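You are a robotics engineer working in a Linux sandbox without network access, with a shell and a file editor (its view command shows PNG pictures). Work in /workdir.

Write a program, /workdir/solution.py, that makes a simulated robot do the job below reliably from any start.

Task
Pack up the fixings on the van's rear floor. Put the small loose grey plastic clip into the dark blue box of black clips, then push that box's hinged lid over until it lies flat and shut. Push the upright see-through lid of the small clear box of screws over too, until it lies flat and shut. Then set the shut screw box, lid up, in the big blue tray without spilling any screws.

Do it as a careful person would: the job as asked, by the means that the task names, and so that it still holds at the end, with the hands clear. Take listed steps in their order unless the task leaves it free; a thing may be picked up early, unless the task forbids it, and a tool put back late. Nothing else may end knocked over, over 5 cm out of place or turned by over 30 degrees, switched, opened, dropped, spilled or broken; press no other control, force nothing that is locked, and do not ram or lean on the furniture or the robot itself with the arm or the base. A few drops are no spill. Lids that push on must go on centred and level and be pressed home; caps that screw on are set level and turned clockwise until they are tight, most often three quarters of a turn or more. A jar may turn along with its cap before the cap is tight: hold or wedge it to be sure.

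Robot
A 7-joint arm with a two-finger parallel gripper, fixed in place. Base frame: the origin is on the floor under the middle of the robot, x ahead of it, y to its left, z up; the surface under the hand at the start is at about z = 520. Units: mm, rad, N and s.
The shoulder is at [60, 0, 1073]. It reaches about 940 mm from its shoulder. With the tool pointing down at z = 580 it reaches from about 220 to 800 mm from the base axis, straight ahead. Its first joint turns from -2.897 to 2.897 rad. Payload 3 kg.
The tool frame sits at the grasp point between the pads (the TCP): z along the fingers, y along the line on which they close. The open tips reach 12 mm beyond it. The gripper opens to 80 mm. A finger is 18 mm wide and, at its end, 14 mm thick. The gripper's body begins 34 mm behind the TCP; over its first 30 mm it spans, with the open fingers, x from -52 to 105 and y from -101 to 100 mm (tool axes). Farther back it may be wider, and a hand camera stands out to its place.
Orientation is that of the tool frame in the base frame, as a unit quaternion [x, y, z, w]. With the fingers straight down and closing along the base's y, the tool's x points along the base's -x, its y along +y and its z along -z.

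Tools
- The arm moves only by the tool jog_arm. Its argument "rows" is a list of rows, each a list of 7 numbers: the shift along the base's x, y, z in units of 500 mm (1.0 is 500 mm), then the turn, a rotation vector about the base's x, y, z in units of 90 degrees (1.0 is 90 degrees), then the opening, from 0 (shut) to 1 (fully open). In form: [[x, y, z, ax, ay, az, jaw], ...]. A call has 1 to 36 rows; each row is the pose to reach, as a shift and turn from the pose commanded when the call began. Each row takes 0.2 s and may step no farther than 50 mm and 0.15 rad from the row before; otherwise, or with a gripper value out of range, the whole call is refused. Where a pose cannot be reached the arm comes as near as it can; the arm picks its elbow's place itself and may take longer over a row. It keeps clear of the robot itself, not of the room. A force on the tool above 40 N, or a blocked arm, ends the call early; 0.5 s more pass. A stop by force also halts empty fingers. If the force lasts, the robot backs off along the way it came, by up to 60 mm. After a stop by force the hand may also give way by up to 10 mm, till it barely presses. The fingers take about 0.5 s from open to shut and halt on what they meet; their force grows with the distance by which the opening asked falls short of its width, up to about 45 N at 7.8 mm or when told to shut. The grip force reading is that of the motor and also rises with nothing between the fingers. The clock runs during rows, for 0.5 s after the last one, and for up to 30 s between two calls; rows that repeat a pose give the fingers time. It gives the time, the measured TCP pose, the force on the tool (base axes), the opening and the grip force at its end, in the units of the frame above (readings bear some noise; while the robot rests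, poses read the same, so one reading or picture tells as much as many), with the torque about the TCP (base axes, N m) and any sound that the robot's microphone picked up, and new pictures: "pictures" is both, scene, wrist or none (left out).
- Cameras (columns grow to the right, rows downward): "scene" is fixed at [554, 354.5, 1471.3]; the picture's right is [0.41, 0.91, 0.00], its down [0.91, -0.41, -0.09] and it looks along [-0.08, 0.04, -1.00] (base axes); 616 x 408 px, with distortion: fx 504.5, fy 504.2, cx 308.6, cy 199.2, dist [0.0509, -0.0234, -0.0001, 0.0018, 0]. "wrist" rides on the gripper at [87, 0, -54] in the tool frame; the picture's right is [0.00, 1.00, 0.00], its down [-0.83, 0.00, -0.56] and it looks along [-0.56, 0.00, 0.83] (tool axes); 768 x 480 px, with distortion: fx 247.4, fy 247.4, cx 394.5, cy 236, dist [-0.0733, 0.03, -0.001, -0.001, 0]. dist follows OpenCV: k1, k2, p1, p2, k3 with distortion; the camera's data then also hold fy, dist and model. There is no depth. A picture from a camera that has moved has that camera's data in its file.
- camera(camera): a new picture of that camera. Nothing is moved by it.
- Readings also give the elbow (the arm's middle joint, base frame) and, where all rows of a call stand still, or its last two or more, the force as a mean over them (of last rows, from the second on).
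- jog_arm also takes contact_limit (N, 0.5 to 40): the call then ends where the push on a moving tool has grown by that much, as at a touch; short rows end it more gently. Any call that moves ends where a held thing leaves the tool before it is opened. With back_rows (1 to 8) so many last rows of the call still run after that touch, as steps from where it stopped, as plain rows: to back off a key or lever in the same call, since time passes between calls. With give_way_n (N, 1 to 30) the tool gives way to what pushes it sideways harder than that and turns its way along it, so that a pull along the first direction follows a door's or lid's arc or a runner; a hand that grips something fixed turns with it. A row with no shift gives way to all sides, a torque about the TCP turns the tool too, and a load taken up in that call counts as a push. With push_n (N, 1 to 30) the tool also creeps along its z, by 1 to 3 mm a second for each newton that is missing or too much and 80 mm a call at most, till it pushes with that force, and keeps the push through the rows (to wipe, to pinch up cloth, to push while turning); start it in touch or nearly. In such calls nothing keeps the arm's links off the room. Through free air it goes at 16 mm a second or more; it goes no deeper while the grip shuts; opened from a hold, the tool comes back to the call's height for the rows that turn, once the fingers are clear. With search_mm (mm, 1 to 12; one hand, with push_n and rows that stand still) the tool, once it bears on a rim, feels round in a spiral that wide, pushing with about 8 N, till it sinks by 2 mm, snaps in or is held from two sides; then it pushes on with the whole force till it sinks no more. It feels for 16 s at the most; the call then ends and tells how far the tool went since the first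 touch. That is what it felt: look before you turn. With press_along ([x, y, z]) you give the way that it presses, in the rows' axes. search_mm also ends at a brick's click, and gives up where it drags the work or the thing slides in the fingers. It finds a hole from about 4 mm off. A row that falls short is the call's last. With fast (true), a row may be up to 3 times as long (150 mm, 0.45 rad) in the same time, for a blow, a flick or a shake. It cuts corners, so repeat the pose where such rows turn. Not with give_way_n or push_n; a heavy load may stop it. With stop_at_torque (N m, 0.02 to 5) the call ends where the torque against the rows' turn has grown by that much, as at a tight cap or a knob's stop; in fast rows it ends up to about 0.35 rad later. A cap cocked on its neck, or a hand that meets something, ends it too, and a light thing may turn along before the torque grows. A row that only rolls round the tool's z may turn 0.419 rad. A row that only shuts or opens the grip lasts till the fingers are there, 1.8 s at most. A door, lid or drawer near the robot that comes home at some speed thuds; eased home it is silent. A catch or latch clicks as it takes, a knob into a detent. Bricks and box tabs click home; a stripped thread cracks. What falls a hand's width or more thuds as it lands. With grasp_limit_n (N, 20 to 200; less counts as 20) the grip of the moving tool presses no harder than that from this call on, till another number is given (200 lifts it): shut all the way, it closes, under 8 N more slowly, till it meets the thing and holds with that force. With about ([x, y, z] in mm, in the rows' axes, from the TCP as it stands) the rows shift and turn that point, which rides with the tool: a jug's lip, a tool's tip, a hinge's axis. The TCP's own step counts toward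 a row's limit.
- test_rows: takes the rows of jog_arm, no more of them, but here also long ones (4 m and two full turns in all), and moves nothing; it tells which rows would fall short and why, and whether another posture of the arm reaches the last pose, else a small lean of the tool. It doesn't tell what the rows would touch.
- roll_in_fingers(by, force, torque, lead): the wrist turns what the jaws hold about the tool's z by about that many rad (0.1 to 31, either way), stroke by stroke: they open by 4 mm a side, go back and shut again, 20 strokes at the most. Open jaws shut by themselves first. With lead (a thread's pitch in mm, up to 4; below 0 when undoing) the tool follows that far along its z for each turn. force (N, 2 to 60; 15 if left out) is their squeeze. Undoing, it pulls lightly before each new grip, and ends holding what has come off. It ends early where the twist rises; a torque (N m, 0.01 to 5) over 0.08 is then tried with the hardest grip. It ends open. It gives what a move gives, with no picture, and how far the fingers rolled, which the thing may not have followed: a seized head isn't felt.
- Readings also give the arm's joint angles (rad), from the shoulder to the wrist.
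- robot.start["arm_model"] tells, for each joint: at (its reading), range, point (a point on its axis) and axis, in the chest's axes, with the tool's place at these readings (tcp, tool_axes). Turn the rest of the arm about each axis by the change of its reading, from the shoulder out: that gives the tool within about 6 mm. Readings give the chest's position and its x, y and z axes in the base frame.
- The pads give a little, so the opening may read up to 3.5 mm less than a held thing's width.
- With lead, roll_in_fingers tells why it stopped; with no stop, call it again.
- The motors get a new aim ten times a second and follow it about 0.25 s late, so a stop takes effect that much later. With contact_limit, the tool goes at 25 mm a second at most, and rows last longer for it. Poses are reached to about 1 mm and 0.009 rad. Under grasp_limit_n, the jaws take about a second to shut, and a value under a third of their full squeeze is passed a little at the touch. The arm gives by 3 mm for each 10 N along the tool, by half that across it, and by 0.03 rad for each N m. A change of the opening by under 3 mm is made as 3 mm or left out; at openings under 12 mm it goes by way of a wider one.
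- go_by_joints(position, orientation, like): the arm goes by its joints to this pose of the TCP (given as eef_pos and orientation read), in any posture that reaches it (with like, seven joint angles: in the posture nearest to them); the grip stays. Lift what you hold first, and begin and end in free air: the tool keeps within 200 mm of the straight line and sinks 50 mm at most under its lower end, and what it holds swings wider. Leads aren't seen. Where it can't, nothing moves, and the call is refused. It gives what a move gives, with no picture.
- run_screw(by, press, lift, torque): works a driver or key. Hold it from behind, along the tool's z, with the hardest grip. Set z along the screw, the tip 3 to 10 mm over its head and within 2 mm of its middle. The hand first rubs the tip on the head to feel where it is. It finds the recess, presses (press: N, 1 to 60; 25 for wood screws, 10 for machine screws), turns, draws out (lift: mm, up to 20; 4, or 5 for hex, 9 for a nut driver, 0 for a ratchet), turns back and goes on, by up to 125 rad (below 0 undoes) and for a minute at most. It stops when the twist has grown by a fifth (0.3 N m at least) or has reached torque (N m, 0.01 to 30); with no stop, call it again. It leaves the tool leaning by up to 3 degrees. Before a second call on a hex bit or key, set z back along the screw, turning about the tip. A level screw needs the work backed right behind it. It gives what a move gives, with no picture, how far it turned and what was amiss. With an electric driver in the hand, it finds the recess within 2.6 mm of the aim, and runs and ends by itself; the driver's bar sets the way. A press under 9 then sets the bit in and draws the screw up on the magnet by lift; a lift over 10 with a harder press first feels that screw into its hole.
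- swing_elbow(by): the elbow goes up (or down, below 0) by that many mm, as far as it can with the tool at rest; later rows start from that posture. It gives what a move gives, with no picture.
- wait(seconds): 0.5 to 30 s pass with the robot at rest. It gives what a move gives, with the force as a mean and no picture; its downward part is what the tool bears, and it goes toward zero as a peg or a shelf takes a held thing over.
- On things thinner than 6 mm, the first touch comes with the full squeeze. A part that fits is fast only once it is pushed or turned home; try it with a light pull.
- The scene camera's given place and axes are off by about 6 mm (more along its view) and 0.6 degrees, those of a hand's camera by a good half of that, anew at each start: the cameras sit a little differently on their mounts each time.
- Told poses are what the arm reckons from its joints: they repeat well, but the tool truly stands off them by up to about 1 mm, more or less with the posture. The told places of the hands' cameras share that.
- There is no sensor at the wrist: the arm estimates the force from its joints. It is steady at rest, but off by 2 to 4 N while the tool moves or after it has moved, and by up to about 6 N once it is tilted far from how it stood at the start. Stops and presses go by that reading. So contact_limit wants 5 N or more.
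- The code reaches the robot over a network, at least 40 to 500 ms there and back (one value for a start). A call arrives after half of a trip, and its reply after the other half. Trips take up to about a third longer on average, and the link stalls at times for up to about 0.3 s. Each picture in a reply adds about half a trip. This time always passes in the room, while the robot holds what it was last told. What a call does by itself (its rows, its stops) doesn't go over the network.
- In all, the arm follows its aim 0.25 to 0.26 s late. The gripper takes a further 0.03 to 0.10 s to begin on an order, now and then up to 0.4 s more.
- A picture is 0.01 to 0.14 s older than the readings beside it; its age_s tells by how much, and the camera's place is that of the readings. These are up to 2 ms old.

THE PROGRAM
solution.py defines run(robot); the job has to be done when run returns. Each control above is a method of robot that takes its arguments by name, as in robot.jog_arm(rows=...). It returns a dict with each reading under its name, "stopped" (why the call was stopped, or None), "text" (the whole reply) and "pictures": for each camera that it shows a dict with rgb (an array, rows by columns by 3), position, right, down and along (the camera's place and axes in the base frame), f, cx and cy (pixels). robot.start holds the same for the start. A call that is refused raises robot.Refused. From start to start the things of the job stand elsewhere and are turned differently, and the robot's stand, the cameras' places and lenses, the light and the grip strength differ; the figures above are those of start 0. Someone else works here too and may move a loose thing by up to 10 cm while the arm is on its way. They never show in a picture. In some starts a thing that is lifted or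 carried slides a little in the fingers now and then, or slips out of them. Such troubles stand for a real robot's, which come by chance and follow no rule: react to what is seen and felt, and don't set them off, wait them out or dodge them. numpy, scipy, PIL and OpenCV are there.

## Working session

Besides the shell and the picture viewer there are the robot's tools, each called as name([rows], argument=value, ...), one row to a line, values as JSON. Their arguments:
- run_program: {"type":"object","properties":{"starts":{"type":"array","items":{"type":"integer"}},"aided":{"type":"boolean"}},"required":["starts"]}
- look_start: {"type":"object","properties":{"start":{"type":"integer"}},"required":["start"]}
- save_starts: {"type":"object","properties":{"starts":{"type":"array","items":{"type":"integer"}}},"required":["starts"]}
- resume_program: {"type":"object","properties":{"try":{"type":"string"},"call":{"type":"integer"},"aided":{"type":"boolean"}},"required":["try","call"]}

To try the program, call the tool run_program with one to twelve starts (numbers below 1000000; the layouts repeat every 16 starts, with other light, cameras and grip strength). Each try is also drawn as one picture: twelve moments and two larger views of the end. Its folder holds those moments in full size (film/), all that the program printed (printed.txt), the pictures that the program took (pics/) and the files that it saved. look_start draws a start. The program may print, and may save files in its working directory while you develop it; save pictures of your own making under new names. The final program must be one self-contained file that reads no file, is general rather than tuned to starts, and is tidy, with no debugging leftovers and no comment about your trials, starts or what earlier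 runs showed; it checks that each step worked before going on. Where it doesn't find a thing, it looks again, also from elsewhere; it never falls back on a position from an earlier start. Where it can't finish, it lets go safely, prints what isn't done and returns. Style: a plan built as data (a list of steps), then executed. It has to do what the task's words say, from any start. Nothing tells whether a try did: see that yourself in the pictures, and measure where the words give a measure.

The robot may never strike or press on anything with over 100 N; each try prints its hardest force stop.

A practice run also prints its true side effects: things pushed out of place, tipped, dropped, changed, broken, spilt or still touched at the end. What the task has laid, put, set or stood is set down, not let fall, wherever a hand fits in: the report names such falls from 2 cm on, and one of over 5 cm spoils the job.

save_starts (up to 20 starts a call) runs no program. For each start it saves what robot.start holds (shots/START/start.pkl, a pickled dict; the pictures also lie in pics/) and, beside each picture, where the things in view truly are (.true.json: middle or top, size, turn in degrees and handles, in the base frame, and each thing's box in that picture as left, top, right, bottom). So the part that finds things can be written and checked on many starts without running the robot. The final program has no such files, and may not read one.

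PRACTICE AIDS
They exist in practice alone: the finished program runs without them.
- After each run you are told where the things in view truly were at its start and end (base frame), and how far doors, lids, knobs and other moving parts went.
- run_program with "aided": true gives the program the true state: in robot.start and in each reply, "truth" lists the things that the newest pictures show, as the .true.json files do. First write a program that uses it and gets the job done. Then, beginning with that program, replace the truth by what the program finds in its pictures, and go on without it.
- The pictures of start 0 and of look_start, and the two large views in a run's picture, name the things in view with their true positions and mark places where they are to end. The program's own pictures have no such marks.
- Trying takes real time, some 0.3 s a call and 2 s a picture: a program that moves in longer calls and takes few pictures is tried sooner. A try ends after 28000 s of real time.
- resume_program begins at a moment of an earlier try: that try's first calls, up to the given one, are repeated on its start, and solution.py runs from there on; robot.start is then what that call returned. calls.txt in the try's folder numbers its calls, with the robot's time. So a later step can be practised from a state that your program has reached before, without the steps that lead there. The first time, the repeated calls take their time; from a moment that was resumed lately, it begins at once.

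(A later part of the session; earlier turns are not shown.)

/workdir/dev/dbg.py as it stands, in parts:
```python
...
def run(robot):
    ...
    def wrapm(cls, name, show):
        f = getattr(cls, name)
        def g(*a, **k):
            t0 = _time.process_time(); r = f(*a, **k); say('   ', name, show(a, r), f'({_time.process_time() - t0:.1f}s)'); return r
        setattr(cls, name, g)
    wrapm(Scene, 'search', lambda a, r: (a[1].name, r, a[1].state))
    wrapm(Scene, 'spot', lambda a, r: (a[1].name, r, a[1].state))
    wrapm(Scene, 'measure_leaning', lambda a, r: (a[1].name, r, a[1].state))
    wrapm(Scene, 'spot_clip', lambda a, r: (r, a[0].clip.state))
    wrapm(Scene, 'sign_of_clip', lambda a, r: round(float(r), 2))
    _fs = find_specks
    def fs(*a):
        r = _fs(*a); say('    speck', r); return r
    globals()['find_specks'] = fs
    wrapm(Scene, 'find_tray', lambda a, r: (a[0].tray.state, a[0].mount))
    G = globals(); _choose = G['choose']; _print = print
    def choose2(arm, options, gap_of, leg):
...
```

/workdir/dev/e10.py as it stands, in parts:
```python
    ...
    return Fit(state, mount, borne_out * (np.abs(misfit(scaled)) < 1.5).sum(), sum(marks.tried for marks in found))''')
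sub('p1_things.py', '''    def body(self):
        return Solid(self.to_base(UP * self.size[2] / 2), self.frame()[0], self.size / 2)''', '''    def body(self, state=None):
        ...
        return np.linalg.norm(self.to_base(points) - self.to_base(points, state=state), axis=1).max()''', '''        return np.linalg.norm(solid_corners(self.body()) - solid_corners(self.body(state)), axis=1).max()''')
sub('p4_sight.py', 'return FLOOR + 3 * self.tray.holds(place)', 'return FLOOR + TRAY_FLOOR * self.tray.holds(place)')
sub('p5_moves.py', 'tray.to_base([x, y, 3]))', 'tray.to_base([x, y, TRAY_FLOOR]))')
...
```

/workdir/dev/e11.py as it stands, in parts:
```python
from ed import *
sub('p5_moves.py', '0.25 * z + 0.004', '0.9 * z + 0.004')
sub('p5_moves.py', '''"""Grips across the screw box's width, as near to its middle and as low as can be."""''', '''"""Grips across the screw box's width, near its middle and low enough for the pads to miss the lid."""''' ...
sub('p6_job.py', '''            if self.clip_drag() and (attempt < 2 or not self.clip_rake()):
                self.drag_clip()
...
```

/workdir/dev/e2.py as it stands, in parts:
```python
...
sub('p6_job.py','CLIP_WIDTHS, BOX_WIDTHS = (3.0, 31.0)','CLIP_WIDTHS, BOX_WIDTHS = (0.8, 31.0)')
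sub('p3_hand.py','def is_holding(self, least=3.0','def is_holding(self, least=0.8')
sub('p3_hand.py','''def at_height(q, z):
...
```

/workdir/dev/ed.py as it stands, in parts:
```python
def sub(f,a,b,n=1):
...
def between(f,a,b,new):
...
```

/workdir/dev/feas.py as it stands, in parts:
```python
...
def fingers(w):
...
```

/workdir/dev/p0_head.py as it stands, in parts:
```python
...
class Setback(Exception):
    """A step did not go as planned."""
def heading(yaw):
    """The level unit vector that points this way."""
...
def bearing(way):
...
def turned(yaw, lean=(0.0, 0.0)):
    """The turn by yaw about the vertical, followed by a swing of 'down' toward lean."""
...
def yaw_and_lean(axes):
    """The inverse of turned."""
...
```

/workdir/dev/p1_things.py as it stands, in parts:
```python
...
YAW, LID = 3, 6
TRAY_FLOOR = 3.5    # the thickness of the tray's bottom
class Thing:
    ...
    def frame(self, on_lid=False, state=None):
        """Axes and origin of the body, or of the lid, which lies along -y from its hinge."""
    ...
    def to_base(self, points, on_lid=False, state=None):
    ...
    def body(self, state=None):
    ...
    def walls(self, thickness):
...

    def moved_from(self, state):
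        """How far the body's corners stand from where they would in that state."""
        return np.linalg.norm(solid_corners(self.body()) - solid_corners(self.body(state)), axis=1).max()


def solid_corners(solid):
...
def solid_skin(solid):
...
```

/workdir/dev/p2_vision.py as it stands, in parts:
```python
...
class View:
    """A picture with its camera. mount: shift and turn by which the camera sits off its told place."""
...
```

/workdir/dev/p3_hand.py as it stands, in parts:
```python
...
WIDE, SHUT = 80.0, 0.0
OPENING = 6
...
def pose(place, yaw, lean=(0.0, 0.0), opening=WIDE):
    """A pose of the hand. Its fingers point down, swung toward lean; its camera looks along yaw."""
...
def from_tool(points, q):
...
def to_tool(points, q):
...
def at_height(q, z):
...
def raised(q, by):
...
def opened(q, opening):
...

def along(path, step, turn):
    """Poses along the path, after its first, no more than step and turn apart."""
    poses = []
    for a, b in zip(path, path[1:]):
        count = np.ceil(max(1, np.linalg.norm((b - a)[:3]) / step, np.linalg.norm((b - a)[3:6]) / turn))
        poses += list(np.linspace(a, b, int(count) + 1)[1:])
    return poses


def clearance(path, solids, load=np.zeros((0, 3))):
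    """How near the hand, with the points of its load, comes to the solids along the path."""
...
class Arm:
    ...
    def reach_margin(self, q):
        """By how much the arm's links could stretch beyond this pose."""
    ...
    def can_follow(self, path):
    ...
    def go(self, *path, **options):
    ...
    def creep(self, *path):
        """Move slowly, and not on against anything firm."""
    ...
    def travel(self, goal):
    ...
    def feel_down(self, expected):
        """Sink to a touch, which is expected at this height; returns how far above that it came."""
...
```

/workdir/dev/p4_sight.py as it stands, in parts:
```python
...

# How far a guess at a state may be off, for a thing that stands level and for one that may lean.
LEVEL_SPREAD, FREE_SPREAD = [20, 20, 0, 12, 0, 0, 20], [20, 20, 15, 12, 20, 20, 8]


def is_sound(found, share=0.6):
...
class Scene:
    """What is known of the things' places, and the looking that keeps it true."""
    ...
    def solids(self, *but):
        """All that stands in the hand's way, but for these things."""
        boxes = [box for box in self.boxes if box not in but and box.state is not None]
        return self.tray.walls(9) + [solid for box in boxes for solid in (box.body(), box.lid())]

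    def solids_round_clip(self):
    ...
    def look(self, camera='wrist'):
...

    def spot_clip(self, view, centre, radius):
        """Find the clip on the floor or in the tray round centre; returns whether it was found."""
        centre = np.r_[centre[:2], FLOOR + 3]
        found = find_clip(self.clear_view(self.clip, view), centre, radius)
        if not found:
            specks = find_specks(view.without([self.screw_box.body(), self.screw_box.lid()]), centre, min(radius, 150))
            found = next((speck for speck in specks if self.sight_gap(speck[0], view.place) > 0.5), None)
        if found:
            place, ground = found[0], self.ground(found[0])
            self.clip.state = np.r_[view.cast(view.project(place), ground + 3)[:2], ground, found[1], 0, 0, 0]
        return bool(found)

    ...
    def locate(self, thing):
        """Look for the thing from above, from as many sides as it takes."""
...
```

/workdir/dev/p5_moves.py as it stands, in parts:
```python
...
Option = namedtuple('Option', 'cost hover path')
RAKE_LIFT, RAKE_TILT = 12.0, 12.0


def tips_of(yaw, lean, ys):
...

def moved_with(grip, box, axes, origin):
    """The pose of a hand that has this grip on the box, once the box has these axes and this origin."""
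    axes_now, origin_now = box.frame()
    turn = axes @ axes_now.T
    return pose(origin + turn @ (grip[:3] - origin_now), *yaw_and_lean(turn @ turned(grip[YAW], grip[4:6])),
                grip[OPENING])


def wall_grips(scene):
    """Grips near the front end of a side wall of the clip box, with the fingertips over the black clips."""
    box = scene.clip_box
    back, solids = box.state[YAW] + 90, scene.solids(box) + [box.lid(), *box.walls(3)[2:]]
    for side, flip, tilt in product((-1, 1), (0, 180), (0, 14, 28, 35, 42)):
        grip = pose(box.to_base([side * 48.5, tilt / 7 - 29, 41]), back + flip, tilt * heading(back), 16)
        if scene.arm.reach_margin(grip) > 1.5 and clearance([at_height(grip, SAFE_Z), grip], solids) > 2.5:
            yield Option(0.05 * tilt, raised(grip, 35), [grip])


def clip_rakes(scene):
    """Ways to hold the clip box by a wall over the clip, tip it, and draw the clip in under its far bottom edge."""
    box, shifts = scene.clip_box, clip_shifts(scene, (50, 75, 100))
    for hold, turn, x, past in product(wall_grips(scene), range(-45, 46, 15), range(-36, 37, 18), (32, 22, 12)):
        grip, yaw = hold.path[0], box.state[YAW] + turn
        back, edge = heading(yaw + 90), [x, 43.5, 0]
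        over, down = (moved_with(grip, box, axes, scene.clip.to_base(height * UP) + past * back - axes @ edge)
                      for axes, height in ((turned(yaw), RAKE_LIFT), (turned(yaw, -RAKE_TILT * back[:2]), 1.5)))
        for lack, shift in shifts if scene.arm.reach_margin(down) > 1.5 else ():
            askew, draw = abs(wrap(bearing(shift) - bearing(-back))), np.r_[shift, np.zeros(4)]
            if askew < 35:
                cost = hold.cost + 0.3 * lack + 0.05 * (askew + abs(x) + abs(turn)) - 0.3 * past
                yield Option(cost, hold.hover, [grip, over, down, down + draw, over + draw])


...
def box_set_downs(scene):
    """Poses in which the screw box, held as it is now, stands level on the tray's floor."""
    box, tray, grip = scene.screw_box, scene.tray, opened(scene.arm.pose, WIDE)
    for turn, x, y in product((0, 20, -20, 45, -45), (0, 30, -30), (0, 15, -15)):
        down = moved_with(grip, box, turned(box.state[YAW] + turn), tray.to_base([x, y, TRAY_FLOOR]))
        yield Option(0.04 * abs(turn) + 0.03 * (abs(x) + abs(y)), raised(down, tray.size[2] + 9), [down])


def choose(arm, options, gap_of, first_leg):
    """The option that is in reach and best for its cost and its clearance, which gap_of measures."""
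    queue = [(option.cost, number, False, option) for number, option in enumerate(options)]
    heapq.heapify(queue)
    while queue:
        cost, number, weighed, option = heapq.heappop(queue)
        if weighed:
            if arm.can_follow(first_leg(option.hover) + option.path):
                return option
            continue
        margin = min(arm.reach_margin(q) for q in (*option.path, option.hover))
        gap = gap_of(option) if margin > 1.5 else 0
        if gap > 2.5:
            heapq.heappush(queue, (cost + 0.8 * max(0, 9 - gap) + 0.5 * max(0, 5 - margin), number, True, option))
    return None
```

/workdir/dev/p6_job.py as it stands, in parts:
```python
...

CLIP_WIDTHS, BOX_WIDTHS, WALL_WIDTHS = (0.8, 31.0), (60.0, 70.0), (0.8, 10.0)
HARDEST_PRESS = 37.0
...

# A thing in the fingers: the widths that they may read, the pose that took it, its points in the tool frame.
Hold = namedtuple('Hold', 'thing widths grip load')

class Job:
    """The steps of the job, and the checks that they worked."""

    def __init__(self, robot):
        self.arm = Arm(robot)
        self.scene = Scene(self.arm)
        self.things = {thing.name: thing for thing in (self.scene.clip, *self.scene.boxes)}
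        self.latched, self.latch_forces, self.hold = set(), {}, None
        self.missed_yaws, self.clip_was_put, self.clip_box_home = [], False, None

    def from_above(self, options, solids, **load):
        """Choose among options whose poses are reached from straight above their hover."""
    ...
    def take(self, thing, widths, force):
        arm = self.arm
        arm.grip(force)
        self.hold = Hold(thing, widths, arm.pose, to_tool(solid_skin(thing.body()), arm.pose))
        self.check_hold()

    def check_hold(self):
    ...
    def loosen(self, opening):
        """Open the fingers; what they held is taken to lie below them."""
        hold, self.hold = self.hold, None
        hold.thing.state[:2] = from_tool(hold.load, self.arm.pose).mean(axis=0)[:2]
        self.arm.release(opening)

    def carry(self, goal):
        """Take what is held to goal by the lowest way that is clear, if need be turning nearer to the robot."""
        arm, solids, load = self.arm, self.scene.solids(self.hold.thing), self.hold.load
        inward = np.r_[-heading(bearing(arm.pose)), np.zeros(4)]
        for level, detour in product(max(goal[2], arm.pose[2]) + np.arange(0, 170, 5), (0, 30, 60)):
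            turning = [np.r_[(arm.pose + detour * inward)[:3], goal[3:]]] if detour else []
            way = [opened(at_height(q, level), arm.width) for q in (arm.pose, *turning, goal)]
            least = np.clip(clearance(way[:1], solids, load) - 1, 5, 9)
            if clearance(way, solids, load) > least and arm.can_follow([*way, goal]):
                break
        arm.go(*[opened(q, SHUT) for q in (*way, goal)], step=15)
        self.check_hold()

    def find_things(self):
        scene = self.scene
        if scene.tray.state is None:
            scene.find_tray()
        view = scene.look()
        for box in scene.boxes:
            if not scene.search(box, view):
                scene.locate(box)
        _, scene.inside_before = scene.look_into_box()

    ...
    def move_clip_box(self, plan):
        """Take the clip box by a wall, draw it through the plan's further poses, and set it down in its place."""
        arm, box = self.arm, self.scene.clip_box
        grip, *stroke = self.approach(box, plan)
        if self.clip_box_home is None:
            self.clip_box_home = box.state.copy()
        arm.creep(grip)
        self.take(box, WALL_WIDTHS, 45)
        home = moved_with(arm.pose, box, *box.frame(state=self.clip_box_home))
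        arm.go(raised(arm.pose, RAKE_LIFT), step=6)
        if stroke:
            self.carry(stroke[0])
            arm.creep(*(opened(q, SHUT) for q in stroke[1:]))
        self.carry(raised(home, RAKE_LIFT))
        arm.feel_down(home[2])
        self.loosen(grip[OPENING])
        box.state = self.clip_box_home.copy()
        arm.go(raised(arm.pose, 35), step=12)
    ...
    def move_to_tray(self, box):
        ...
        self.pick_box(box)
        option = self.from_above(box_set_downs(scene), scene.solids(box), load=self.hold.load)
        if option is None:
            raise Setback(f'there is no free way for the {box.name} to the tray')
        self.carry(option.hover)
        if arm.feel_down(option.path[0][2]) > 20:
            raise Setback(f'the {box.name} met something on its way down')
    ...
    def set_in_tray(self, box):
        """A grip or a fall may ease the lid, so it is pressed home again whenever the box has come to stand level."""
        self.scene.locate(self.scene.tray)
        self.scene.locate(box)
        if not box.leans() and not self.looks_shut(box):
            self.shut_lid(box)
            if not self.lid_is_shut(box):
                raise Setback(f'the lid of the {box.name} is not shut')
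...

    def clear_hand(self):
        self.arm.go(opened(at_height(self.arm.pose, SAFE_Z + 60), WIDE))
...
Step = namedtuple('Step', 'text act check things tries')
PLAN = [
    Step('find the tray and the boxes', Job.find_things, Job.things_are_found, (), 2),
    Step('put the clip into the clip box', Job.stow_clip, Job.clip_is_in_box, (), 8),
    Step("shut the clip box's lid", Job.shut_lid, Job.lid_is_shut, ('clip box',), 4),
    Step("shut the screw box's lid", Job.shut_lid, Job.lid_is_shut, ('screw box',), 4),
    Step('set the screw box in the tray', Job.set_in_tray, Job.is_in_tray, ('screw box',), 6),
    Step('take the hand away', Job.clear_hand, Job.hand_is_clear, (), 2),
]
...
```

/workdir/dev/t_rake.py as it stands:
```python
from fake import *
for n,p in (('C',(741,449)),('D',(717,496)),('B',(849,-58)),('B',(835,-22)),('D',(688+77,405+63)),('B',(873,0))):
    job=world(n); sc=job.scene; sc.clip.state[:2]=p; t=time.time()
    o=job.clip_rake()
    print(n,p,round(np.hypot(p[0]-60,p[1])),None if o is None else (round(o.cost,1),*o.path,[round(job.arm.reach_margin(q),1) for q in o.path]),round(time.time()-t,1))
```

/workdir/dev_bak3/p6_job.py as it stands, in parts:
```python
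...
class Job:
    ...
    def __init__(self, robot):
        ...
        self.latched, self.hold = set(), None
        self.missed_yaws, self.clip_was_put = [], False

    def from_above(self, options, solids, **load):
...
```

```bash
cd /workdir; sed -n 1,215p dev/p2_vision.py; cat dev/data.py dev/lib.py dev/fake.py
```

```text
# ---------------------------------------------------------------- pictures

WOOD = np.array([1.36, 1.0, 0.66])


def square(size):
    return np.ones((size, size), np.uint8)


class View:
    """A picture with its camera. mount: shift and turn by which the camera sits off its told place."""

    def __init__(self, picture, mount=np.zeros(6), opening=None):
        self.camera = picture
        self.set_mount(mount)
        self.rgb = cv2.GaussianBlur(picture['rgb'].astype(np.float32), (0, 0), 0.7)
        self.usable = np.ones(self.rgb.shape[:2], bool)
        if opening is not None:
            self.hide_hand(opening)
        self.light = self.balance_on_wood()
        r, g, b = np.moveaxis(self.rgb, 2, 0)
        self.warmth = (r - b) / (r + b + 6)
        self.contrast = {'blue': b - r, 'yellow': g - b, 'white': self.rgb.min(axis=2)}
        self.masks = {'blue': (self.warmth < -0.15) & (b > 1.2 * g),
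                      'yellow': (g - b > 0.45 * (g + b)) & (g > 0.68 * r) & (r > 0.9 * g) & (g > 0.5 * self.light),
                      'white': (np.abs(self.warmth - 0.04) < 0.13) & (b > min(1.1 * self.light, 170))}

    def set_mount(self, mount):
        told = np.column_stack([self.camera['right'], self.camera['down'], self.camera['along']])
        self.mount = mount
        self.axes = told @ Rotation.from_rotvec(mount[3:], degrees=True).as_matrix()
        self.place = self.camera['position'] + told @ mount[:3]

    def hide_hand(self, opening):
        hand = np.zeros(self.usable.shape, np.uint8)
        for low, high in finger_blocks(opening):
            pixels = self.pixels((corners(*zip(low, high)) - CAMERA_PLACE) @ CAMERA_AXES)
            cv2.fillConvexPoly(hand, cv2.convexHull(pixels.astype(np.int32)), 1)
        hand[int(0.86 * len(hand)):] = 1
        self.usable = cv2.dilate(hand, square(21)) == 0

    def balance_on_wood(self):
        """Take the colour cast out of the picture; returns how bright the wooden floor is."""
        r, g, b = np.moveaxis(self.rgb, 2, 0)
        wood = self.usable & (r > 1.35 * b) & (r < 3.2 * b) & (g > 1.15 * b) & (r > 1.12 * g) & (g > 40)
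        if wood.mean() < 0.03:
            return float(np.percentile(g, 70))
        light = float(np.median(g[wood]))
        gain = WOOD / np.median(self.rgb[wood] / g[wood, None], axis=0)
        self.rgb *= np.clip(gain, 0.85, 1.18).astype(np.float32)
        return light

    def without(self, solids):
        """This view, with the places where the solids show counted as unseen."""
        view = copy.copy(self)
        view.usable = self.usable & ~self.silhouette([solid_corners(solid) for solid in solids], grow=3)
        return view

    def local(self, points):
        return (points - self.place) @ self.axes

    def pixels(self, local):
        camera = self.camera
        x, y = np.moveaxis(np.clip(local[..., :2] / np.maximum(local[..., 2:], 1.0), -2.5, 2.5), -1, 0)
        k1, k2, p1, p2, k3 = camera.get('dist', np.zeros(5))
        r2 = x * x + y * y
        bulge = 1 + r2 * (k1 + r2 * (k2 + r2 * k3))
        u = x * bulge + 2 * p1 * x * y + p2 * (r2 + 2 * x * x)
        v = y * bulge + 2 * p2 * x * y + p1 * (r2 + 2 * y * y)
        pixels = np.stack([camera['f'] * u + camera['cx'], camera.get('fy', camera['f']) * v + camera['cy']], -1)
        return np.where((local[..., 2:] > 1.0) & (r2[..., None] < 4.5), pixels, -1000.0)

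    def project(self, points):
        return self.pixels(self.local(points))

    def cast(self, pixel, z):
        """Where the ray through this pixel meets the level z."""
        camera = self.camera
        lens = np.array([[camera['f'], 0, camera['cx']], [0, camera.get('fy', camera['f']), camera['cy']], [0, 0, 1]])
        flat = cv2.undistortPoints(np.array([[pixel]], float), lens, np.asarray(camera.get('dist', np.zeros(5)), float))
        ray = self.axes @ [*flat[0, 0], 1.0]
        return self.place + ray * (z - self.place[2]) / min(ray[2], -0.05)

    def sample(self, image, pixels):
        return map_coordinates(image.astype(np.float32, copy=False), [pixels[..., 1], pixels[..., 0]], order=1)

    def from_above(self, images, centre, radius, yaw=0.0):
        """The images as seen on a level square of 1 mm cells round centre, and the cells' points."""
        steps = np.arange(-radius, radius + 1.0)
        grid = np.dstack([*np.meshgrid(steps, steps), np.zeros((len(steps),) * 2)]) @ turned(yaw).T + centre
        pixels = self.project(grid).astype(np.float32)
        return [cv2.remap(image.astype(np.float32), pixels, None, cv2.INTER_LINEAR) for image in images], grid

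    def hull(self, points):
        """The indices of the points that lie on their outline in this view, in order."""
        local = self.local(points)
        flat = local[:, :2] / np.maximum(local[:, 2:], 1.0)
        return cv2.convexHull(flat.astype(np.float32), returnPoints=False)[:, 0]

    def silhouette(self, bodies, grow=0):
        mask = np.zeros(self.usable.shape, np.uint8)
        for points in bodies:
            ring = self.local(points[self.hull(points)])
            rim = np.linspace(ring, np.roll(ring, -1, 0), 4, endpoint=False, axis=1).reshape(-1, 3)
            rim[:, 2] = np.maximum(rim[:, 2], np.linalg.norm(rim[:, :2], axis=1) / 2.1 + 1.1)
            cv2.fillPoly(mask, [np.round(self.pixels(rim) * 8).astype(np.int32)], 1, shift=3)
        return (cv2.dilate(mask, square(2 * grow + 1)) if grow else mask) > 0

    def faces(self, thing, part, state):
        """Whether the camera is on a side from which the part shows."""
        axes, origin = thing.frame(part.on_lid, state)
        sight = (self.place - origin) @ axes - part.points.mean(axis=0)
        return not part.faces or max(np.dot(part.faces, sight)) > 0.15 * np.linalg.norm(sight)

    def share_shown(self, thing):
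        """How many of the corners of the thing's parts are in the picture (0 to 1)."""
        points = np.vstack([thing.to_base(part.points, part.on_lid) for part in thing.parts])
        return self.sample(self.usable, self.project(points)).mean()

    def shows_labels(self, thing, state):
        """Whether the picture has the colours of the thing's labels where that state puts them."""
        hits = [self.masks[part.colour][self.silhouette([thing.to_base(part.points, part.on_lid, state)]) & self.usable]
                for part in thing.parts if part.faces and self.faces(thing, part, state)]
        return sum(map(np.count_nonzero, hits)) >= 0.3 * sum(map(len, hits))

    def shows_floor_round(self, thing, state):
        """Whether wood or the tray lies round the place where that state puts the thing."""
        body = [solid_corners(thing.body(state))]
        rim = self.silhouette(body, grow=12) & ~self.silhouette(body, grow=3) & self.usable
        return np.count_nonzero((self.warmth[rim] > 0.12) | self.masks['blue'][rim]) >= 0.5 * np.count_nonzero(rim)

    def patches(self, colour):
        """The larger patches of that colour, each as a mask with its holes filled."""
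        mask = (self.masks[colour] & self.usable).astype(np.uint8)
        mask = cv2.morphologyEx(cv2.morphologyEx(mask, cv2.MORPH_OPEN, square(2)), cv2.MORPH_CLOSE, square(7))
        outlines = cv2.findContours(mask, cv2.RETR_EXTERNAL, cv2.CHAIN_APPROX_SIMPLE)[0]
        return [cv2.fillPoly(np.zeros_like(mask), [outline], 1) > 0
                for outline in sorted(outlines, key=cv2.contourArea)[::-1][:8] if cv2.contourArea(outline) > 40]


def middle_of(mask):
    moments = cv2.moments(mask.view(np.uint8), binaryImage=True)
    return np.array([moments['m10'], moments['m01']]) / max(moments['m00'], 1)


Marks = namedtuple('Marks', 'view part points pixels normals tried')
Fit = namedtuple('Fit', 'state mount fitting tried')


def outline_marks(view, thing, state, part, search):
    """Where the picture shows the part's outline, within search pixels of where it is expected."""
    placed = thing.to_base(part.points, part.on_lid, state)
    if view.local(placed)[:, 2].min() < 5 or not view.faces(thing, part, state):
        return None
    ring = part.points[view.hull(placed)]
    points, ahead = [], []
    for a, b in zip(ring, np.roll(ring, -1, 0)):
        length = np.linalg.norm(b - a)
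        along = np.arange(2.5, length - 2.4, 4.0)[:, None]
        points.append(a + (b - a) * along / length)
        ahead.append(a + (b - a) * (along + 0.5) / length)
    points, ahead = np.vstack(points), np.vstack(ahead)
    pixels = view.project(thing.to_base(points, part.on_lid, state))
    way = view.project(thing.to_base(ahead, part.on_lid, state)) - pixels
    normals = way[:, ::-1] * [1, -1] / np.maximum(np.linalg.norm(way, axis=1, keepdims=True), 1e-9)

    alike = [thing.to_base(other.points, other.on_lid, state)
             for other in thing.parts if other is not part and other.colour == part.colour]
    offsets = np.arange(-search - 2, search + 2.1, 0.5)
    lines = pixels[:, None] + normals[:, None] * offsets[:, None]
    shown = view.sample(view.usable, lines).min(axis=1) > 0.99
    shown &= view.sample(view.silhouette(alike), pixels + 2 * normals) < 0.01
    if shown.sum() < 6:
        return None
    points, pixels, normals, lines = points[shown], pixels[shown], normals[shown], lines[shown]

    profile = view.sample(view.contrast[part.colour], lines)
    drop = sum(profile[:, 4 - k:-4 - k] - profile[:, 4 + k:len(offsets) - 4 + k] for k in (1, 2, 3)) / 3
    rows, best = np.arange(len(drop)), np.clip(drop.argmax(axis=1), 1, drop.shape[1] - 2)
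    before, peak, after = (drop[rows, best + k] for k in (-1, 0, 1))
    shift = offsets[best + 4] + 0.25 * (before - after) / np.minimum(before - 2 * peak + after, -1e-6)
    found = (peak >= np.maximum(before, after)) & (peak > max(7.0, 0.2 * np.percentile(peak, 80)))
    if part.colour == 'blue':
        warmth = view.sample(view.warmth, lines)
        found &= (warmth[rows, best] < 0.1) & (warmth[rows, best + 8] > warmth[rows, best] + 0.1)
    return Marks(view, part, points[found], (pixels + normals * shift[:, None])[found], normals[found], len(rows))


def fit(thing, guess, views, spread, fit_mount=False):
    """Fit the thing's outlines to the views; spread says how far each number of the guess may be off."""
    spread = np.r_[spread, np.array([4, 4, 4, 0.5, 0.5, 0.5]) * fit_mount]
    prior = np.r_[guess, views[0].mount]
    free = spread > 0

    def unpack(scaled):
        values = prior.copy()
        values[free] += scaled * spread[free]
        for view in views if fit_mount else ():
            view.set_mount(values[7:])
        return values[:7], values[7:]

    def misfit(scaled):
        state = unpack(scaled)[0]
        return np.concatenate([((marks.view.project(thing.to_base(marks.points, marks.part.on_lid, state))
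                                 - marks.pixels) * marks.normals).sum(axis=1) for marks in found])

    scaled = np.zeros(free.sum())
    for search in (16, 10, 6, 3, 3):
        state = unpack(scaled)[0]
        found = [outline_marks(view, thing, state, part, search) for view in views for part in thing.parts]
        found = [marks for marks in found if marks]
        if not found:
            return Fit(*unpack(scaled), 0, 0)
        scaled = least_squares(lambda s: np.r_[misfit(s), 0.7 * s], scaled,
                               loss='cauchy', f_scale=search / 4, max_nfev=12).x
import glob, json
from geo import *
def dataset(s, run='009'):
    d=f'/workdir/runs/{run}_start{s}'
    log=json.load(open(d+'/log.json')); fs=sorted(glob.glob(d+'/pics/*_wrist.png'))
    out={}
    for l,f in zip(log,fs):
        l['wrist']=load(f[:-4]); l['file']=f
        try: l['scene']=load(f[:-9]+'scene')
        except FileNotFoundError: pass
        out[l['tag']]=l
    return out
def mont(ims,cols,sc,out='/tmp/a.png'):
    ims=[cv2.resize(np.asarray(i),None,fx=sc,fy=sc,interpolation=cv2.INTER_AREA if sc<1 else cv2.INTER_CUBIC) for i in ims]
    ims=[np.dstack([i]*3) if i.ndim==2 else i for i in ims]
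    h=max(i.shape[0] for i in ims); w=max(i.shape[1] for i in ims)
    W=np.zeros((h*((len(ims)+cols-1)//cols),w*cols,3),np.uint8)
    for k,i in enumerate(ims): W[k//cols*h:k//cols*h+i.shape[0],k%cols*w:k%cols*w+i.shape[1]]=i
    Image.fromarray(W).save(out)
import re
src=''.join(open('/workdir/dev/'+f).read() for f in sorted(__import__('os').listdir('/workdir/dev')) if re.match(r'p\d_.*\.py',f))
exec(compile(src,'solution','exec'))
from lib import *
import time
np.set_printoptions(precision=1,suppress=True,linewidth=200)
class FR:
    start={'chest position':[0,0,1073],'grip_width':80,'ft_force':[0,0,0],'orientation':[0,1,0,0],'eef_pos':[413,147,812]}
    def test_rows(s,rows): return {'text':'every row is in reach'}
def world(name):
    job=Job(FR()); sc=job.scene
    st=lambda x,y,yaw,lid=0: np.array([x,y,520,yaw,0,0,lid],float)
    if name=='B':
        sc.clip.state,sc.clip_box.state,sc.screw_box.state,sc.tray.state=st(773,0,0),st(720,-120,-90,110),st(803,132,-33,90),st(610,140,-90)
    else:
        d=dict(A=0,C=35.4,D=70.7)[name]
        sc.clip.state,sc.clip_box.state,sc.screw_box.state,sc.tray.state=st(617+d,476-d,45),st(665+d,354-d,-45,110),st(545+d,590-d,12,90),st(403+d,460-d,-45)
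    job.arm.pose=pose([*sc.clip.state[:2],700],bearing(sc.clip.state))
    return job
if __name__=='__main__':
    for n in 'ABCD':
        job=world(n); sc=job.scene; t0=time.time()
        o=job.from_above(clip_grasps(sc,[]),sc.solids()); q=o.path[0]
        print(n,round(o.cost,1),q,'askew',abs((q[3]-sc.clip.state[3])%180-90),round(time.time()-t0,1))
```

```bash
cd /workdir; sed -n 215,262p dev/p2_vision.py; cat dev/geo.py dev/x_grip.py dev/x_drop.py dev/ed.py
```

```text
                               loss='cauchy', f_scale=search / 4, max_nfev=12).x
    state, mount = unpack(scaled)
    borne_out = any(view.shows_labels(thing, state) and view.shows_floor_round(thing, state) for view in views)
    return Fit(state, mount, borne_out * (np.abs(misfit(scaled)) < 1.5).sum(), sum(marks.tried for marks in found))


def guesses(thing, view, yaws, lid_angles, z=FLOOR):
    """The states in which the thing covers the view's patches of its colours best, best first."""
    colours = sorted({part.colour for part in thing.parts})

    def shape(state, colour):
        bodies = [thing.to_base(part.points, part.on_lid, state)
                  for part in thing.parts if part.colour == colour and view.faces(thing, part, state)]
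        return view.silhouette(bodies) & view.usable

    def laid_on(pixel, colour, yaw, lid):
        state = np.array([0, 0, z, yaw, 0, 0, lid], float)
        middle = np.mean([thing.to_base(part.points.mean(axis=0), part.on_lid, state)
                          for part in thing.parts if part.colour == colour], axis=0)
        target = view.cast(pixel, middle[2])
        state[:2] = (target - middle)[:2]
        covered = shape(state, colour)
        if covered.any():
            state[:2] += (target - view.cast(middle_of(covered), middle[2]))[:2]
        return state

    scored = []
    for colour in colours:
        for patch in view.patches(colour):
            pixel, area = middle_of(patch), np.count_nonzero(patch)
            spot = view.cast(pixel, z + thing.size[2])
            expected = np.prod(thing.size[:2]) * (view.camera['f'] / view.local(spot)[2]) ** 2
            if np.hypot(*spot[:2]) > 1000 or not 0.02 * expected < area < 4 * expected:
                continue
            for yaw, lid in product(yaws, lid_angles):
                state = laid_on(pixel, colour, yaw, lid)
                covered = shape(state, colour)
                score = np.count_nonzero(covered & patch) / np.count_nonzero(covered | patch)
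                if score > 0.35:
                    others = [(shape(state, other), view.masks[other]) for other in colours if other != colour]
                    score += sum(np.count_nonzero(a & b) / (np.count_nonzero(a) + 10) for a, b in others)
                    scored.append((score, state))
    return [state for _, state in sorted(scored, key=lambda item: -item[0])]


def outline_contrast(thing, view):
    """How much more wood the view shows just outside the thing's outline than just inside it (-1 to 1)."""
    shape = view.silhouette([thing.to_base(part.points, part.on_lid) for part in thing.parts]).view(np.uint8)
import json, numpy as np, cv2
from PIL import Image
from scipy.spatial.transform import Rotation as Rot
def load(path):
    c=json.load(open(path+'.json'))
    c={k:(np.array(v,float) if isinstance(v,list) else v) for k,v in c.items()}
    c['rgb']=np.array(Image.open(path+'.png').convert('RGB'))
    return c
def proj(c,P):
    P=np.asarray(P,float); d=P-c['position']
    z=d@c['along']; x=d@c['right']/z; y=d@c['down']/z
    k1,k2,p1,p2,k3=c['dist']; r2=x*x+y*y; g=1+k1*r2+k2*r2*r2+k3*r2**3
    return np.stack([c['f']*(x*g+2*p1*x*y+p2*(r2+2*x*x))+c['cx'], c['fy']*(y*g+p1*(r2+2*y*y)+2*p2*x*y)+c['cy']],-1)
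def tool(yaw, lean=0.0, side=0.0):
    return Rot.from_euler('ZYX', [yaw, -lean, side], degrees=True).as_matrix() @ np.diag([-1.0, 1.0, -1.0])
def rect(c,O,U,V,us,vs):
    A,B=np.meshgrid(us,vs)
    uv=proj(c,np.asarray(O)+A[...,None]*np.asarray(U)+B[...,None]*np.asarray(V)).astype(np.float32)
    return cv2.remap(c['rgb'],uv[...,0],uv[...,1],cv2.INTER_CUBIC)

def _lid(job):
    r = job.arm.reading
    T = {t['name']: t for t in r.get('truth', [])}
    return (T['screw box lid']['now'] if 'screw box lid' in T else None, T['screw box']['tilt'] if 'screw box' in T else None, T['screw box']['centre'][2] if 'screw box' in T else None)

def _exp(job):
    arm, scene = job.arm, job.scene; box = scene.screw_box
    for z, tilt, x in TRIALS:
        scene.locate(box)
        axes = box.frame()[0]
        yaw, lean = yaw_and_lean(axes @ turned(180, (tilt, 0)))
        grip = pose(box.to_base([x, 0, z]), yaw, lean)
        if arm.reach_margin(grip) < 1: print('out of reach', z, tilt, x); continue
        arm.travel(raised(grip, 45)); scene.spot(box); grip[:2] = box.to_base([x, 0, z])[:2]
        arm.creep(raised(grip, 32), grip); arm.grip(FORCE); a = _lid(job); w = arm.width
        arm.move(raised(arm.pose, 30), step=15); b = _lid(job)
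        arm.move(raised(grip, 4) * [1,1,1,1,1,1,0], step=15); arm.feel_down(grip[2]); arm.release(WIDE); c = _lid(job)
        arm.move(raised(arm.pose, 45), step=15)
        print('z', z, 'tilt', tilt, 'x', x, 'w', w, a, b, c)
        if c[0] is None or c[0] > 0.5:
            job.shut_lid(box)
PLAN[1:] = [Step('exp', _exp, Job.things_are_found, (), 1)]

_carry = Job.carry
_budget = dict(DROPS)
def _dropping(self, goal):
    arm, name = self.arm, self.hold.thing.name
    if _budget[name] <= 0: return _carry(self, goal)
    _budget[name] -= 1
    rng = np.random.default_rng(int(abs(arm.pose[:3].sum()) * 1000) + int(abs(self.scene.mount.sum()) * 1e4))
    go = arm.go
    def cut(*path, **k):
        del arm.go
        poses = along([arm.pose, *path], 15, 7.4); f = rng.uniform(*RANGE[name]); poses = poses[:1 + int(f * len(poses))]
        mid = poses[-1]
        go(*poses, **k)
        arm.gripping = False
        arm.move(*[opened(mid, min(WIDE, arm.width + 15))] * 3)
        raise Setback(f'practice drop at {f:.2f}')
    arm.go = cut
    _carry(self, goal)
Job.carry = _dropping
def sub(f,a,b,n=1):
    s=open(f).read(); assert s.count(a)==n,(f,a,s.count(a)); open(f,'w').write(s.replace(a,b))
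def between(f,a,b,new):
    s=open(f).read(); i=s.index(a); j=s.index(b,i); open(f,'w').write(s[:i]+new+s[j:])
```

```bash
cd /workdir/dev; cat > /tmp/e.py <<'EOF'
import sys; sys.path.insert(0,'/workdir/dev')
from ed import *
sub('p3_hand.py', '''def along(path, step, turn):''', '''def carried(rider, before, after):
    """The rider's pose or state, once what it is fixed to has gone from one pose or state to another."""
    turn = turned(after[YAW], after[4:6]) @ turned(before[YAW], before[4:6]).T
    yaw, lean = yaw_and_lean(turn @ turned(rider[YAW], rider[4:6]))
    return pose(after[:3] + turn @ (rider[:3] - before[:3]), yaw, lean, rider[OPENING])


def along(path, step, turn):''')
between('p5_moves.py', 'def moved_with(', 'def wall_grips(', '')
sub('p5_moves.py', '''        over, down = (moved_with(grip, box, axes, scene.clip.to_base(height * UP) + past * back - axes @ edge)
                      for axes, height in ((turned(yaw), RAKE_LIFT), (turned(yaw, -RAKE_TILT * back[:2]), 1.5)))
''', '''        spot = scene.clip.state[:3] + past * back
        over, down = (carried(grip, box.state, np.r_[spot + height * UP - turned(yaw, lean) @ edge, yaw, lean])
                      for lean, height in ((np.zeros(2), RAKE_LIFT), (-RAKE_TILT * back[:2], 1.5)))
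''')
sub('p5_moves.py', '''        down = moved_with(grip, box, turned(box.state[YAW] + turn), tray.to_base([x, y, TRAY_FLOOR]))
        yield Option(0.04 * abs(turn) + 0.03 * (abs(x) + abs(y)), raised(down, tray.size[2] + 9), [down])
''', '''        down = carried(grip, box.state, np.r_[tray.to_base([x, y, TRAY_FLOOR]), box.state[YAW] + turn, 0, 0])
        yield Option(0.04 * abs(turn) + 0.03 * (abs(x) + abs(y)), raised(down, OVER_RIM), [down])


def tray_grips(scene, home):
    """Grips on a wall of the tray, each with the pose in which it has the tray home."""
    tray = scene.tray
    for side, flip, shift, tilt in product(range(0, 360, 90), (90, -90), range(-60, 61, 30), (0, 12, -12, 24, -24)):
        yaw = tray.state[YAW] + side + flip
        wall = heading(side) * (tray.size / 2 - 4) + shift * heading(side + 90)
        grip = pose(tray.to_base(wall + 26 * UP), yaw, tilt * heading(yaw), 28)
        cost = 0.05 * (abs(shift) + abs(tilt)) + 0.004 * abs(grip[YAW] - scene.arm.pose[YAW])
        yield Option(cost, raised(grip, 35), [grip, carried(grip, tray.state, home)])
''')
sub('p5_moves.py', '''RAKE_LIFT, RAKE_TILT = 12.0, 12.0
''', '''RAKE_LIFT, RAKE_TILT = 12.0, 12.0
OVER_RIM = 39.0    # how high over the tray's floor the screw box comes in
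''')
sub('p4_sight.py', '''    def spot_clip(self''', '''    def hanging_state(self, box, expected):
        """The state in which the held box shows; it may have sunk and swung in the fingers."""
        q, view = self.arm.pose, self.look()
        fits = []
        for sink, swing in product((0, 8, 16, 24), (0, 12, -12, 24, -24)):
            start = carried(expected, q, q + np.r_[-sink * UP, 0, swing * heading(q[YAW])])
            fits.append(fit(box, start, [view], HELD_SPREAD))
            if is_sound(fits[-1], 0.75):
                return fits[-1].state
        return expected

    def spot_clip(self''')
sub('p4_sight.py', '''# How far a guess at a state may be off, for a thing that stands level and for one that may lean.
LEVEL_SPREAD, FREE_SPREAD = [20, 20, 0, 12, 0, 0, 20], [20, 20, 15, 12, 20, 20, 8]
''', '''# How far a guess at a state may be off: for a thing that stands level, that may lean, and that is held.
LEVEL_SPREAD, FREE_SPREAD, HELD_SPREAD = [20, 20, 0, 12, 0, 0, 20], [20, 20, 15, 12, 20, 20, 8], [8, 8, 8, 3, 6, 6, 0]
''')
f='p6_job.py'
between(f, '# A thing in the fingers:', 'class Job:', '''

class Hold(namedtuple('Hold', 'thing widths state grip')):
    """A thing in the fingers: the widths that they may read, where it stood, and the pose that has it there."""

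    def load(self):
        return to_tool(solid_skin(self.thing.body(self.state)), self.grip)

    def state_at(self, q):
        return carried(self.state, self.grip, q)


''')
sub(f, "self.hold = Hold(thing, widths, arm.pose, to_tool(solid_skin(thing.body()), arm.pose))", "self.hold = Hold(thing, widths, thing.state.copy(), arm.pose)")
sub(f, "hold.thing.state[:2] = from_tool(hold.load, self.arm.pose).mean(axis=0)[:2]", "hold.thing.state[[0, 1, YAW]] = hold.state_at(self.arm.pose)[[0, 1, YAW]]")
between(f, '    def carry(self, goal):', '    def find_things', '''    def lowest_way(self, goal):
        """The lowest way to goal that is clear for what is held; if need be it turns nearer to the robot."""
        arm, solids, load = self.arm, self.scene.solids(self.hold.thing), self.hold.load()
        inward = np.r_[-heading(bearing(arm.pose)), np.zeros(4)]
        for level, detour in product(max(goal[2], arm.pose[2]) + np.arange(0, 170, 5), (0, 30, 60)):
            turning = [np.r_[(arm.pose + detour * inward)[:3], goal[3:]]] if detour else []
            way = [opened(at_height(q, level), arm.width) for q in (arm.pose, *turning, goal)]
            least = np.clip(clearance(way[:1], solids, load) - 1, 5, 9)
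            if clearance(way, solids, load) > least and arm.can_follow([*way, goal]):
                break
        return [opened(q, SHUT) for q in (*way, goal)]

    def carry(self, goal):
        self.arm.go(*self.lowest_way(goal), step=15)
        self.check_hold()

    def carry_watched(self, goal):
        """Carry the screw box in short legs, with a look after each; the hand makes up for any slide of the box."""
        arm = self.arm
        for _ in range(4):
            hold = self.hold
            for q in along([arm.pose, *self.lowest_way(goal)], 30, 20):
                arm.go(q, step=15)
                self.check_hold()
                expected = hold.state_at(arm.pose)
                seen = self.scene.hanging_state(hold.thing, expected)
                if hold.thing.moved_from(expected, seen) > 6:
                    self.hold = hold._replace(grip=carried(arm.pose, seen, hold.state))
                    goal = carried(arm.pose, seen, hold.state_at(goal))
                    break
            else:
                return
        raise Setback(f'the {hold.thing.name} keeps sliding in the fingers')

''')
sub(f, "home = moved_with(arm.pose, box, *box.frame(state=self.clip_box_home))", "home = carried(arm.pose, box.state, self.clip_box_home)")
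sub(f, "load=self.hold.load)", "load=self.hold.load())")
sub(f, '''        self.carry(option.hover)
        if arm.feel_down(option.path[0][2]) > 20:''', '''        self.carry_watched(option.hover)
        if arm.feel_down(arm.pose[2] - OVER_RIM) > 20:''')
sub('p1_things.py', '''    def moved_from(self, state):
        """How far the body's corners stand from where they would in that state."""
        return np.linalg.norm(solid_corners(self.body()) - solid_corners(self.body(state)), axis=1).max()
''', '''    def moved_from(self, before, state=None):
        """How far the body's corners stand from where they did in the state before."""
        return np.linalg.norm(solid_corners(self.body(state)) - solid_corners(self.body(before)), axis=1).max()
''')
EOF
python /tmp/e.py && grep -n "moved_with" *.py
```

```text
e6.py:9:sub('p5_moves.py', '''def clip_releases(scene):''', '''def moved_with(grip, box, axes, origin):
e6.py:30:        down = moved_with(grip, box, axes, scene.clip.to_base(1.5 * UP) + past * back - axes @ [x, 43.5, 0])
e6.py:45:        down = moved_with(opened(scene.arm.pose, WIDE), box, turned(box.state[YAW] + turn), tray.to_base([x, y, 3]))
e7.py:26:        down = moved_with(hold.path[0], box, axes, scene.clip.to_base(1.5 * UP) + past * back - axes @ [x, 43.5, 0])
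e7.py:67:        home = moved_with(arm.pose, box, *box.frame(state=self.clip_box_home))
e8.py:8:        over, down = (moved_with(grip, box, axes, scene.clip.to_base(height * UP) + past * back - axes @ edge)
```

```bash
cd /workdir/dev; cat > /tmp/e.py <<'EOF'
import sys; sys.path.insert(0,'/workdir/dev')
from ed import *
between('p5_moves.py', 'def tray_grips(', 'def choose(', '''def tray_grips(scene, home):
    """Grips on a wall of the tray with which the arm can slide it home."""
    arm, tray = scene.arm, scene.tray
    for side, flip, shift, tilt in product(range(0, 360, 90), (90, -90), range(-60, 61, 30), (0, 12, -12, 24, -24)):
        yaw = tray.state[YAW] + side + flip
        wall = heading(side) * (tray.size / 2 - 4) + shift * heading(side + 90)
        grip = pose(tray.to_base(wall + 26 * UP), yaw, tilt * heading(yaw), 28)
        end = carried(grip, tray.state, home)
        if arm.reach_margin(end) > 1.5 and abs(end[YAW] - grip[YAW]) < 180:
            cost = 0.05 * (abs(shift) + abs(tilt)) + 0.004 * abs(grip[YAW] - arm.pose[YAW])
            yield Option(cost, raised(grip, 35), [grip])


''')
sub('p4_sight.py', '''        return self.tray.walls(9) + [solid for box in boxes for solid in (box.body(), box.lid())]
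''', '''        walls = [] if self.tray in but else self.tray.walls(9)
        return walls + [solid for box in boxes for solid in (box.body(), box.lid())]
''')
f='p6_job.py'
sub(f, "self.missed_yaws, self.clip_was_put, self.clip_box_home = [], False, None", "self.missed_yaws, self.clip_was_put = [], False\n        self.clip_box_home = self.tray_home = None")
sub(f, '''        self.scene.locate(self.scene.tray)
        self.scene.locate(box)
''', '''        self.scene.locate(self.scene.tray)
        if self.tray_home is None:
            self.tray_home = self.scene.tray.state.copy()
        self.scene.locate(box)
''')
sub(f, '''    def clear_hand(self):''', '''    def restore_tray(self):
        """If the screw box has dragged the tray along, slide the tray back by a wall."""
        arm, scene, tray = self.arm, self.scene, self.scene.tray
        if self.tray_is_home():
            return
        scene.locate(tray)
        scene.locate(scene.screw_box)
        option = self.from_above(tray_grips(scene, self.tray_home), scene.solids(tray))
        if option is None:
            raise Setback('the hand cannot get at the tray')
        arm.travel(option.hover)
        arm.creep(*option.path)
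        self.take(tray, WALL_WIDTHS, 45)
        arm.creep(carried(arm.pose, tray.state, self.tray_home))
        self.loosen(option.hover[OPENING])
        arm.go(raised(arm.pose, 45), step=15)
        scene.locate(tray)

    def tray_is_home(self):
        return self.scene.tray.moved_from(self.tray_home) < 25

    def clear_hand(self):''')
sub(f, '''    Step('take the hand away\'''', '''    Step('leave the tray in its place', Job.restore_tray, Job.tray_is_home, (), 3),
    Step('take the hand away\'''')
sub(f, "(0.8, 10.0)", "(0.8, 14.0)")
sub('dbg.py', "    wrapm(Scene, 'spot_clip'", "    wrapm(Scene, 'hanging_state', lambda a, r: (a[2], r, round(a[1].moved_from(a[2], r), 1)))\n    wrapm(Scene, 'spot_clip'")
EOF
python /tmp/e.py; cat > x_watch.py <<'EOF'

import pickle as _pk
_hs = Scene.hanging_state; _W = []
def _hs2(self, box, expected):
    look = self.look
    def spy(*a):
        r = self.arm.robot.camera(camera='wrist')
        _W.append(dict(pic=r['pictures']['wrist'], truth=r.get('truth'), mount=self.mount, width=self.arm.width, q=self.arm.pose, expected=expected))
        _pk.dump(_W, open('watch.pkl', 'wb'))
        return View(r['pictures']['wrist'], self.mount, self.arm.width)
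    self.look = spy
    try: return _hs(self, box, expected)
    finally: del self.look
Scene.hanging_state = _hs2
EOF
cat > x_tmp.py <<'EOF'

def _skip(job):
    job.latched |= {'screw box', 'clip box'}
PLAN[1:4] = [Step('skip', _skip, Job.things_are_found, (), 1)]
EOF
cat x_watch.py x_tmp.py > x_both.py; cd ..; dev/build.sh dbg x_both.py; cd dev; python fake.py; python t_rake.py
```

```text
A 1.8 [618.6 475.2 534.4 -27.   14.3  -7.3  43.1] askew 18.000000000000014 0.7
B -0.7 [773.    0.  532.3 -90.   -0.   -0.   48. ] askew 0.0 0.4
C 3.4 [653.6 440.3 534.  -15.   11.6  -3.1  51.5] askew 30.0 1.3
D 3.6 [687.7 405.3 535.5 159.   29.9 -11.5  51.4] askew 23.99999999999997 1.8
C (741, 449) 816 (np.float64(2.8), array([648.4, 335.2, 561. ,  45. ,  19.8,  19.8,  16. ]), array([696.3, 432.6, 573. ,  60. ,  14. ,  24.2,  16. ]), array([701.3, 441.3, 575.8,  60. ,   8. ,  13.9,  16. ]), array([624.7, 377. , 575.8,  60. ,   8. ,  13.9,  16. ]), array([619.7, 368.4, 573. ,  60. ,  14. ,  24.2,  16. ]), [np.float64(79.7), np.float64(18.2), np.float64(1.6), np.float64(85.1), np.float64(94.0)]) 0.4
D (717, 496) 823 (np.float64(14.7), array([683.7, 299.9, 561. ,  45. ,  19.8,  19.8,  16. ]), array([667.3, 471. , 573. ,  60. ,  14. ,  24.2,  16. ]), array([672.3, 479.7, 575.8,  60. ,   8. ,  13.9,  16. ]), array([659.3, 405.8, 575.8,  60. ,   8. ,  13.9,  16. ]), array([654.3, 397.1, 573. ,  60. ,  14. ,  24.2,  16. ]), [np.float64(69.8), np.float64(19.5), np.float64(3.0), np.float64(48.6), np.float64(61.3)]) 0.6
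B (849, -58) 791 (np.float64(-4.2), array([695. , -71.5, 561. ,   0. ,  28. ,   0. ,  16. ]), array([826.3,  -1.7, 573. , -15. ,  27. ,  -7.2,  16. ]), array([836. ,  -4.3, 575.8, -15. ,  15.5,  -4.1,  16. ]), array([765.5,  21.4, 575.8, -15. ,  15.5,  -4.1,  16. ]), array([755.8,  23.9, 573. , -15. ,  27. ,  -7.2,  16. ]), [np.float64(102.3), np.float64(22.1), np.float64(5.8), np.float64(64.9), np.float64(75.3)]) 0.4
B (835, -22) 775 (np.float64(-5.8), array([693. , -71.5, 561. ,   0. ,  14. ,   0. ,  16. ]), array([796.5,  26.5, 573. ,   0. ,  14. ,  -0. ,  16. ]), array([806.6,  26.5, 576.3,   0. ,   2. ,  -0. ,  16. ]), array([756.6,  26.5, 576.3,   0. ,   2. ,   0. ,  16. ]), array([746.5,  26.5, 573. ,   0. ,  14. ,   0. ,  16. ]), [np.float64(107.2), np.float64(36.0), np.float64(4.7), np.float64(49.5), np.float64(77.2)]) 0.5
D (765, 468) 846 (np.float64(23.4), array([683.7, 299.9, 561. ,  45. ,  19.8,  19.8,  16. ]), array([668.6, 470. , 573. ,  60. ,  14. ,  24.2,  16. ]), array([673.6, 478.7, 575.8,  60. ,   8. ,  13.9,  16. ]), array([648.6, 435.4, 575.8,  60. ,   8. ,  13.9,  16. ]), array([643.6, 426.7, 573. ,  60. ,  14. ,  24.2,  16. ]), [np.float64(69.8), np.float64(19.2), np.float64(2.7), np.float64(42.0), np.float64(55.3)]) 0.3
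B (873, 0) 813 (np.float64(-1.4), array([ 695. , -168.5,  561. ,    0. ,   28. ,    0. ,   16. ]), array([825.2, -37.4, 573. , -15. ,  27. ,  -7.2,  16. ]), array([834.9, -40. , 575.8, -15. ,  15.5,  -4.1,  16. ]), array([740.9, -74.2, 575.8, -15. ,  15.5,  -4.1,  16. ]), array([731.2, -71.6, 573. , -15. ,  27. ,  -7.2,  16. ]), [np.float64(92.7), np.float64(22.4), np.float64(6.2), np.float64(82.3), np.float64(89.5)]) 0.5
```

resume_program(try="033_start118", call=77, aided=true)

```text
start 118: the program ran to its end; ended at 248 s after 65 calls; force stops 1, the hardest at 40 N; side effects: none; picture: runs/036_start118/film.png
truly, at the start (base frame, mm): curtain clip middle [653.0, 441.0, 523.0], turned -45.0 degrees; clip box middle [700.0, 318.0, 543.0], turned -45.0 degrees; clip box lid middle [745.0, 363.0, 612.0], turned to 110.0 degrees (shut 0.0, open 110.0); screw box lid middle [573.0, 589.0, 585.0], turned to 90.0 degrees (shut 0.0, open 150.0); screw box middle [581.0, 555.0, 535.0], turned 12.0 degrees; bonded parts tray top [438.0, 424.0, 523.0], turned -45.0 degrees; bonded parts tray middle [438.0, 424.0, 535.0], turned -45.0 degrees; screw middle [549.0, 528.0, 545.0], turned -164.0 degrees; screw middle [546.0, 541.0, 545.0], turned -174.0 degrees; screw middle [543.0, 554.0, 545.0], turned -174.0 degrees; screw middle [541.0, 567.0, 545.0], turned 8.0 degrees; screw middle [540.0, 561.0, 539.0], turned -78.0 degrees; screw middle [573.0, 533.0, 545.0], turned -163.0 degrees; screw middle [567.0, 538.0, 539.0], turned -81.0 degrees; screw middle [570.0, 546.0, 545.0], turned 7.0 degrees; screw middle [567.0, 559.0, 545.0], turned 12.0 degrees
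truly, at the end (base frame, mm): clip box middle [700.0, 318.0, 543.0], turned -45.0 degrees; clip box lid middle [699.0, 317.0, 568.0], turned to -0.0 degrees (shut 0.0, open 110.0); screw box lid middle [436.0, 425.0, 556.0], turned to -0.0 degrees (shut 0.0, open 150.0); screw box middle [436.0, 425.0, 539.0], turned 12.0 degrees; bonded parts tray top [438.0, 424.0, 523.0], turned -45.0 degrees; screw middle [427.0, 437.0, 549.0], turned 12.0 degrees; screw middle [435.0, 404.0, 549.0], turned -168.0 degrees; screw middle [455.0, 414.0, 549.0], turned -161.0 degrees; screw middle [457.0, 406.0, 549.0], turned -168.0 degrees; screw middle [411.0, 411.0, 549.0], turned -164.0 degrees; screw middle [413.0, 400.0, 549.0], turned -168.0 degrees; screw middle [406.0, 432.0, 549.0], turned 12.0 degrees; screw middle [476.0, 423.0, 549.0], turned -165.0 degrees; screw middle [470.0, 447.0, 549.0], turned -168.0 degrees; screw middle [478.0, 410.0, 549.0], turned 12.0 degrees; screw middle [424.0, 408.0, 543.0], turned 105.0 degrees
truly, parts that move: clip box lid turns from 0 (shut) to 110 (open) degrees: 110 at the start, -0 to 110 on the way, -0 at the end; screw box lid turns from 0 (shut) to 150 (open) degrees: 90 at the start, -0 to 90 on the way, -0 at the end; first castor fork turns from 0 (shut) to 360 (open) degrees: -0 at the start, -0 to -0 on the way, -0 at the end; first castor wheel turns from 0 (shut) to 360 (open) degrees: -0 at the start, -0 to -0 on the way, -0 at the end
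```

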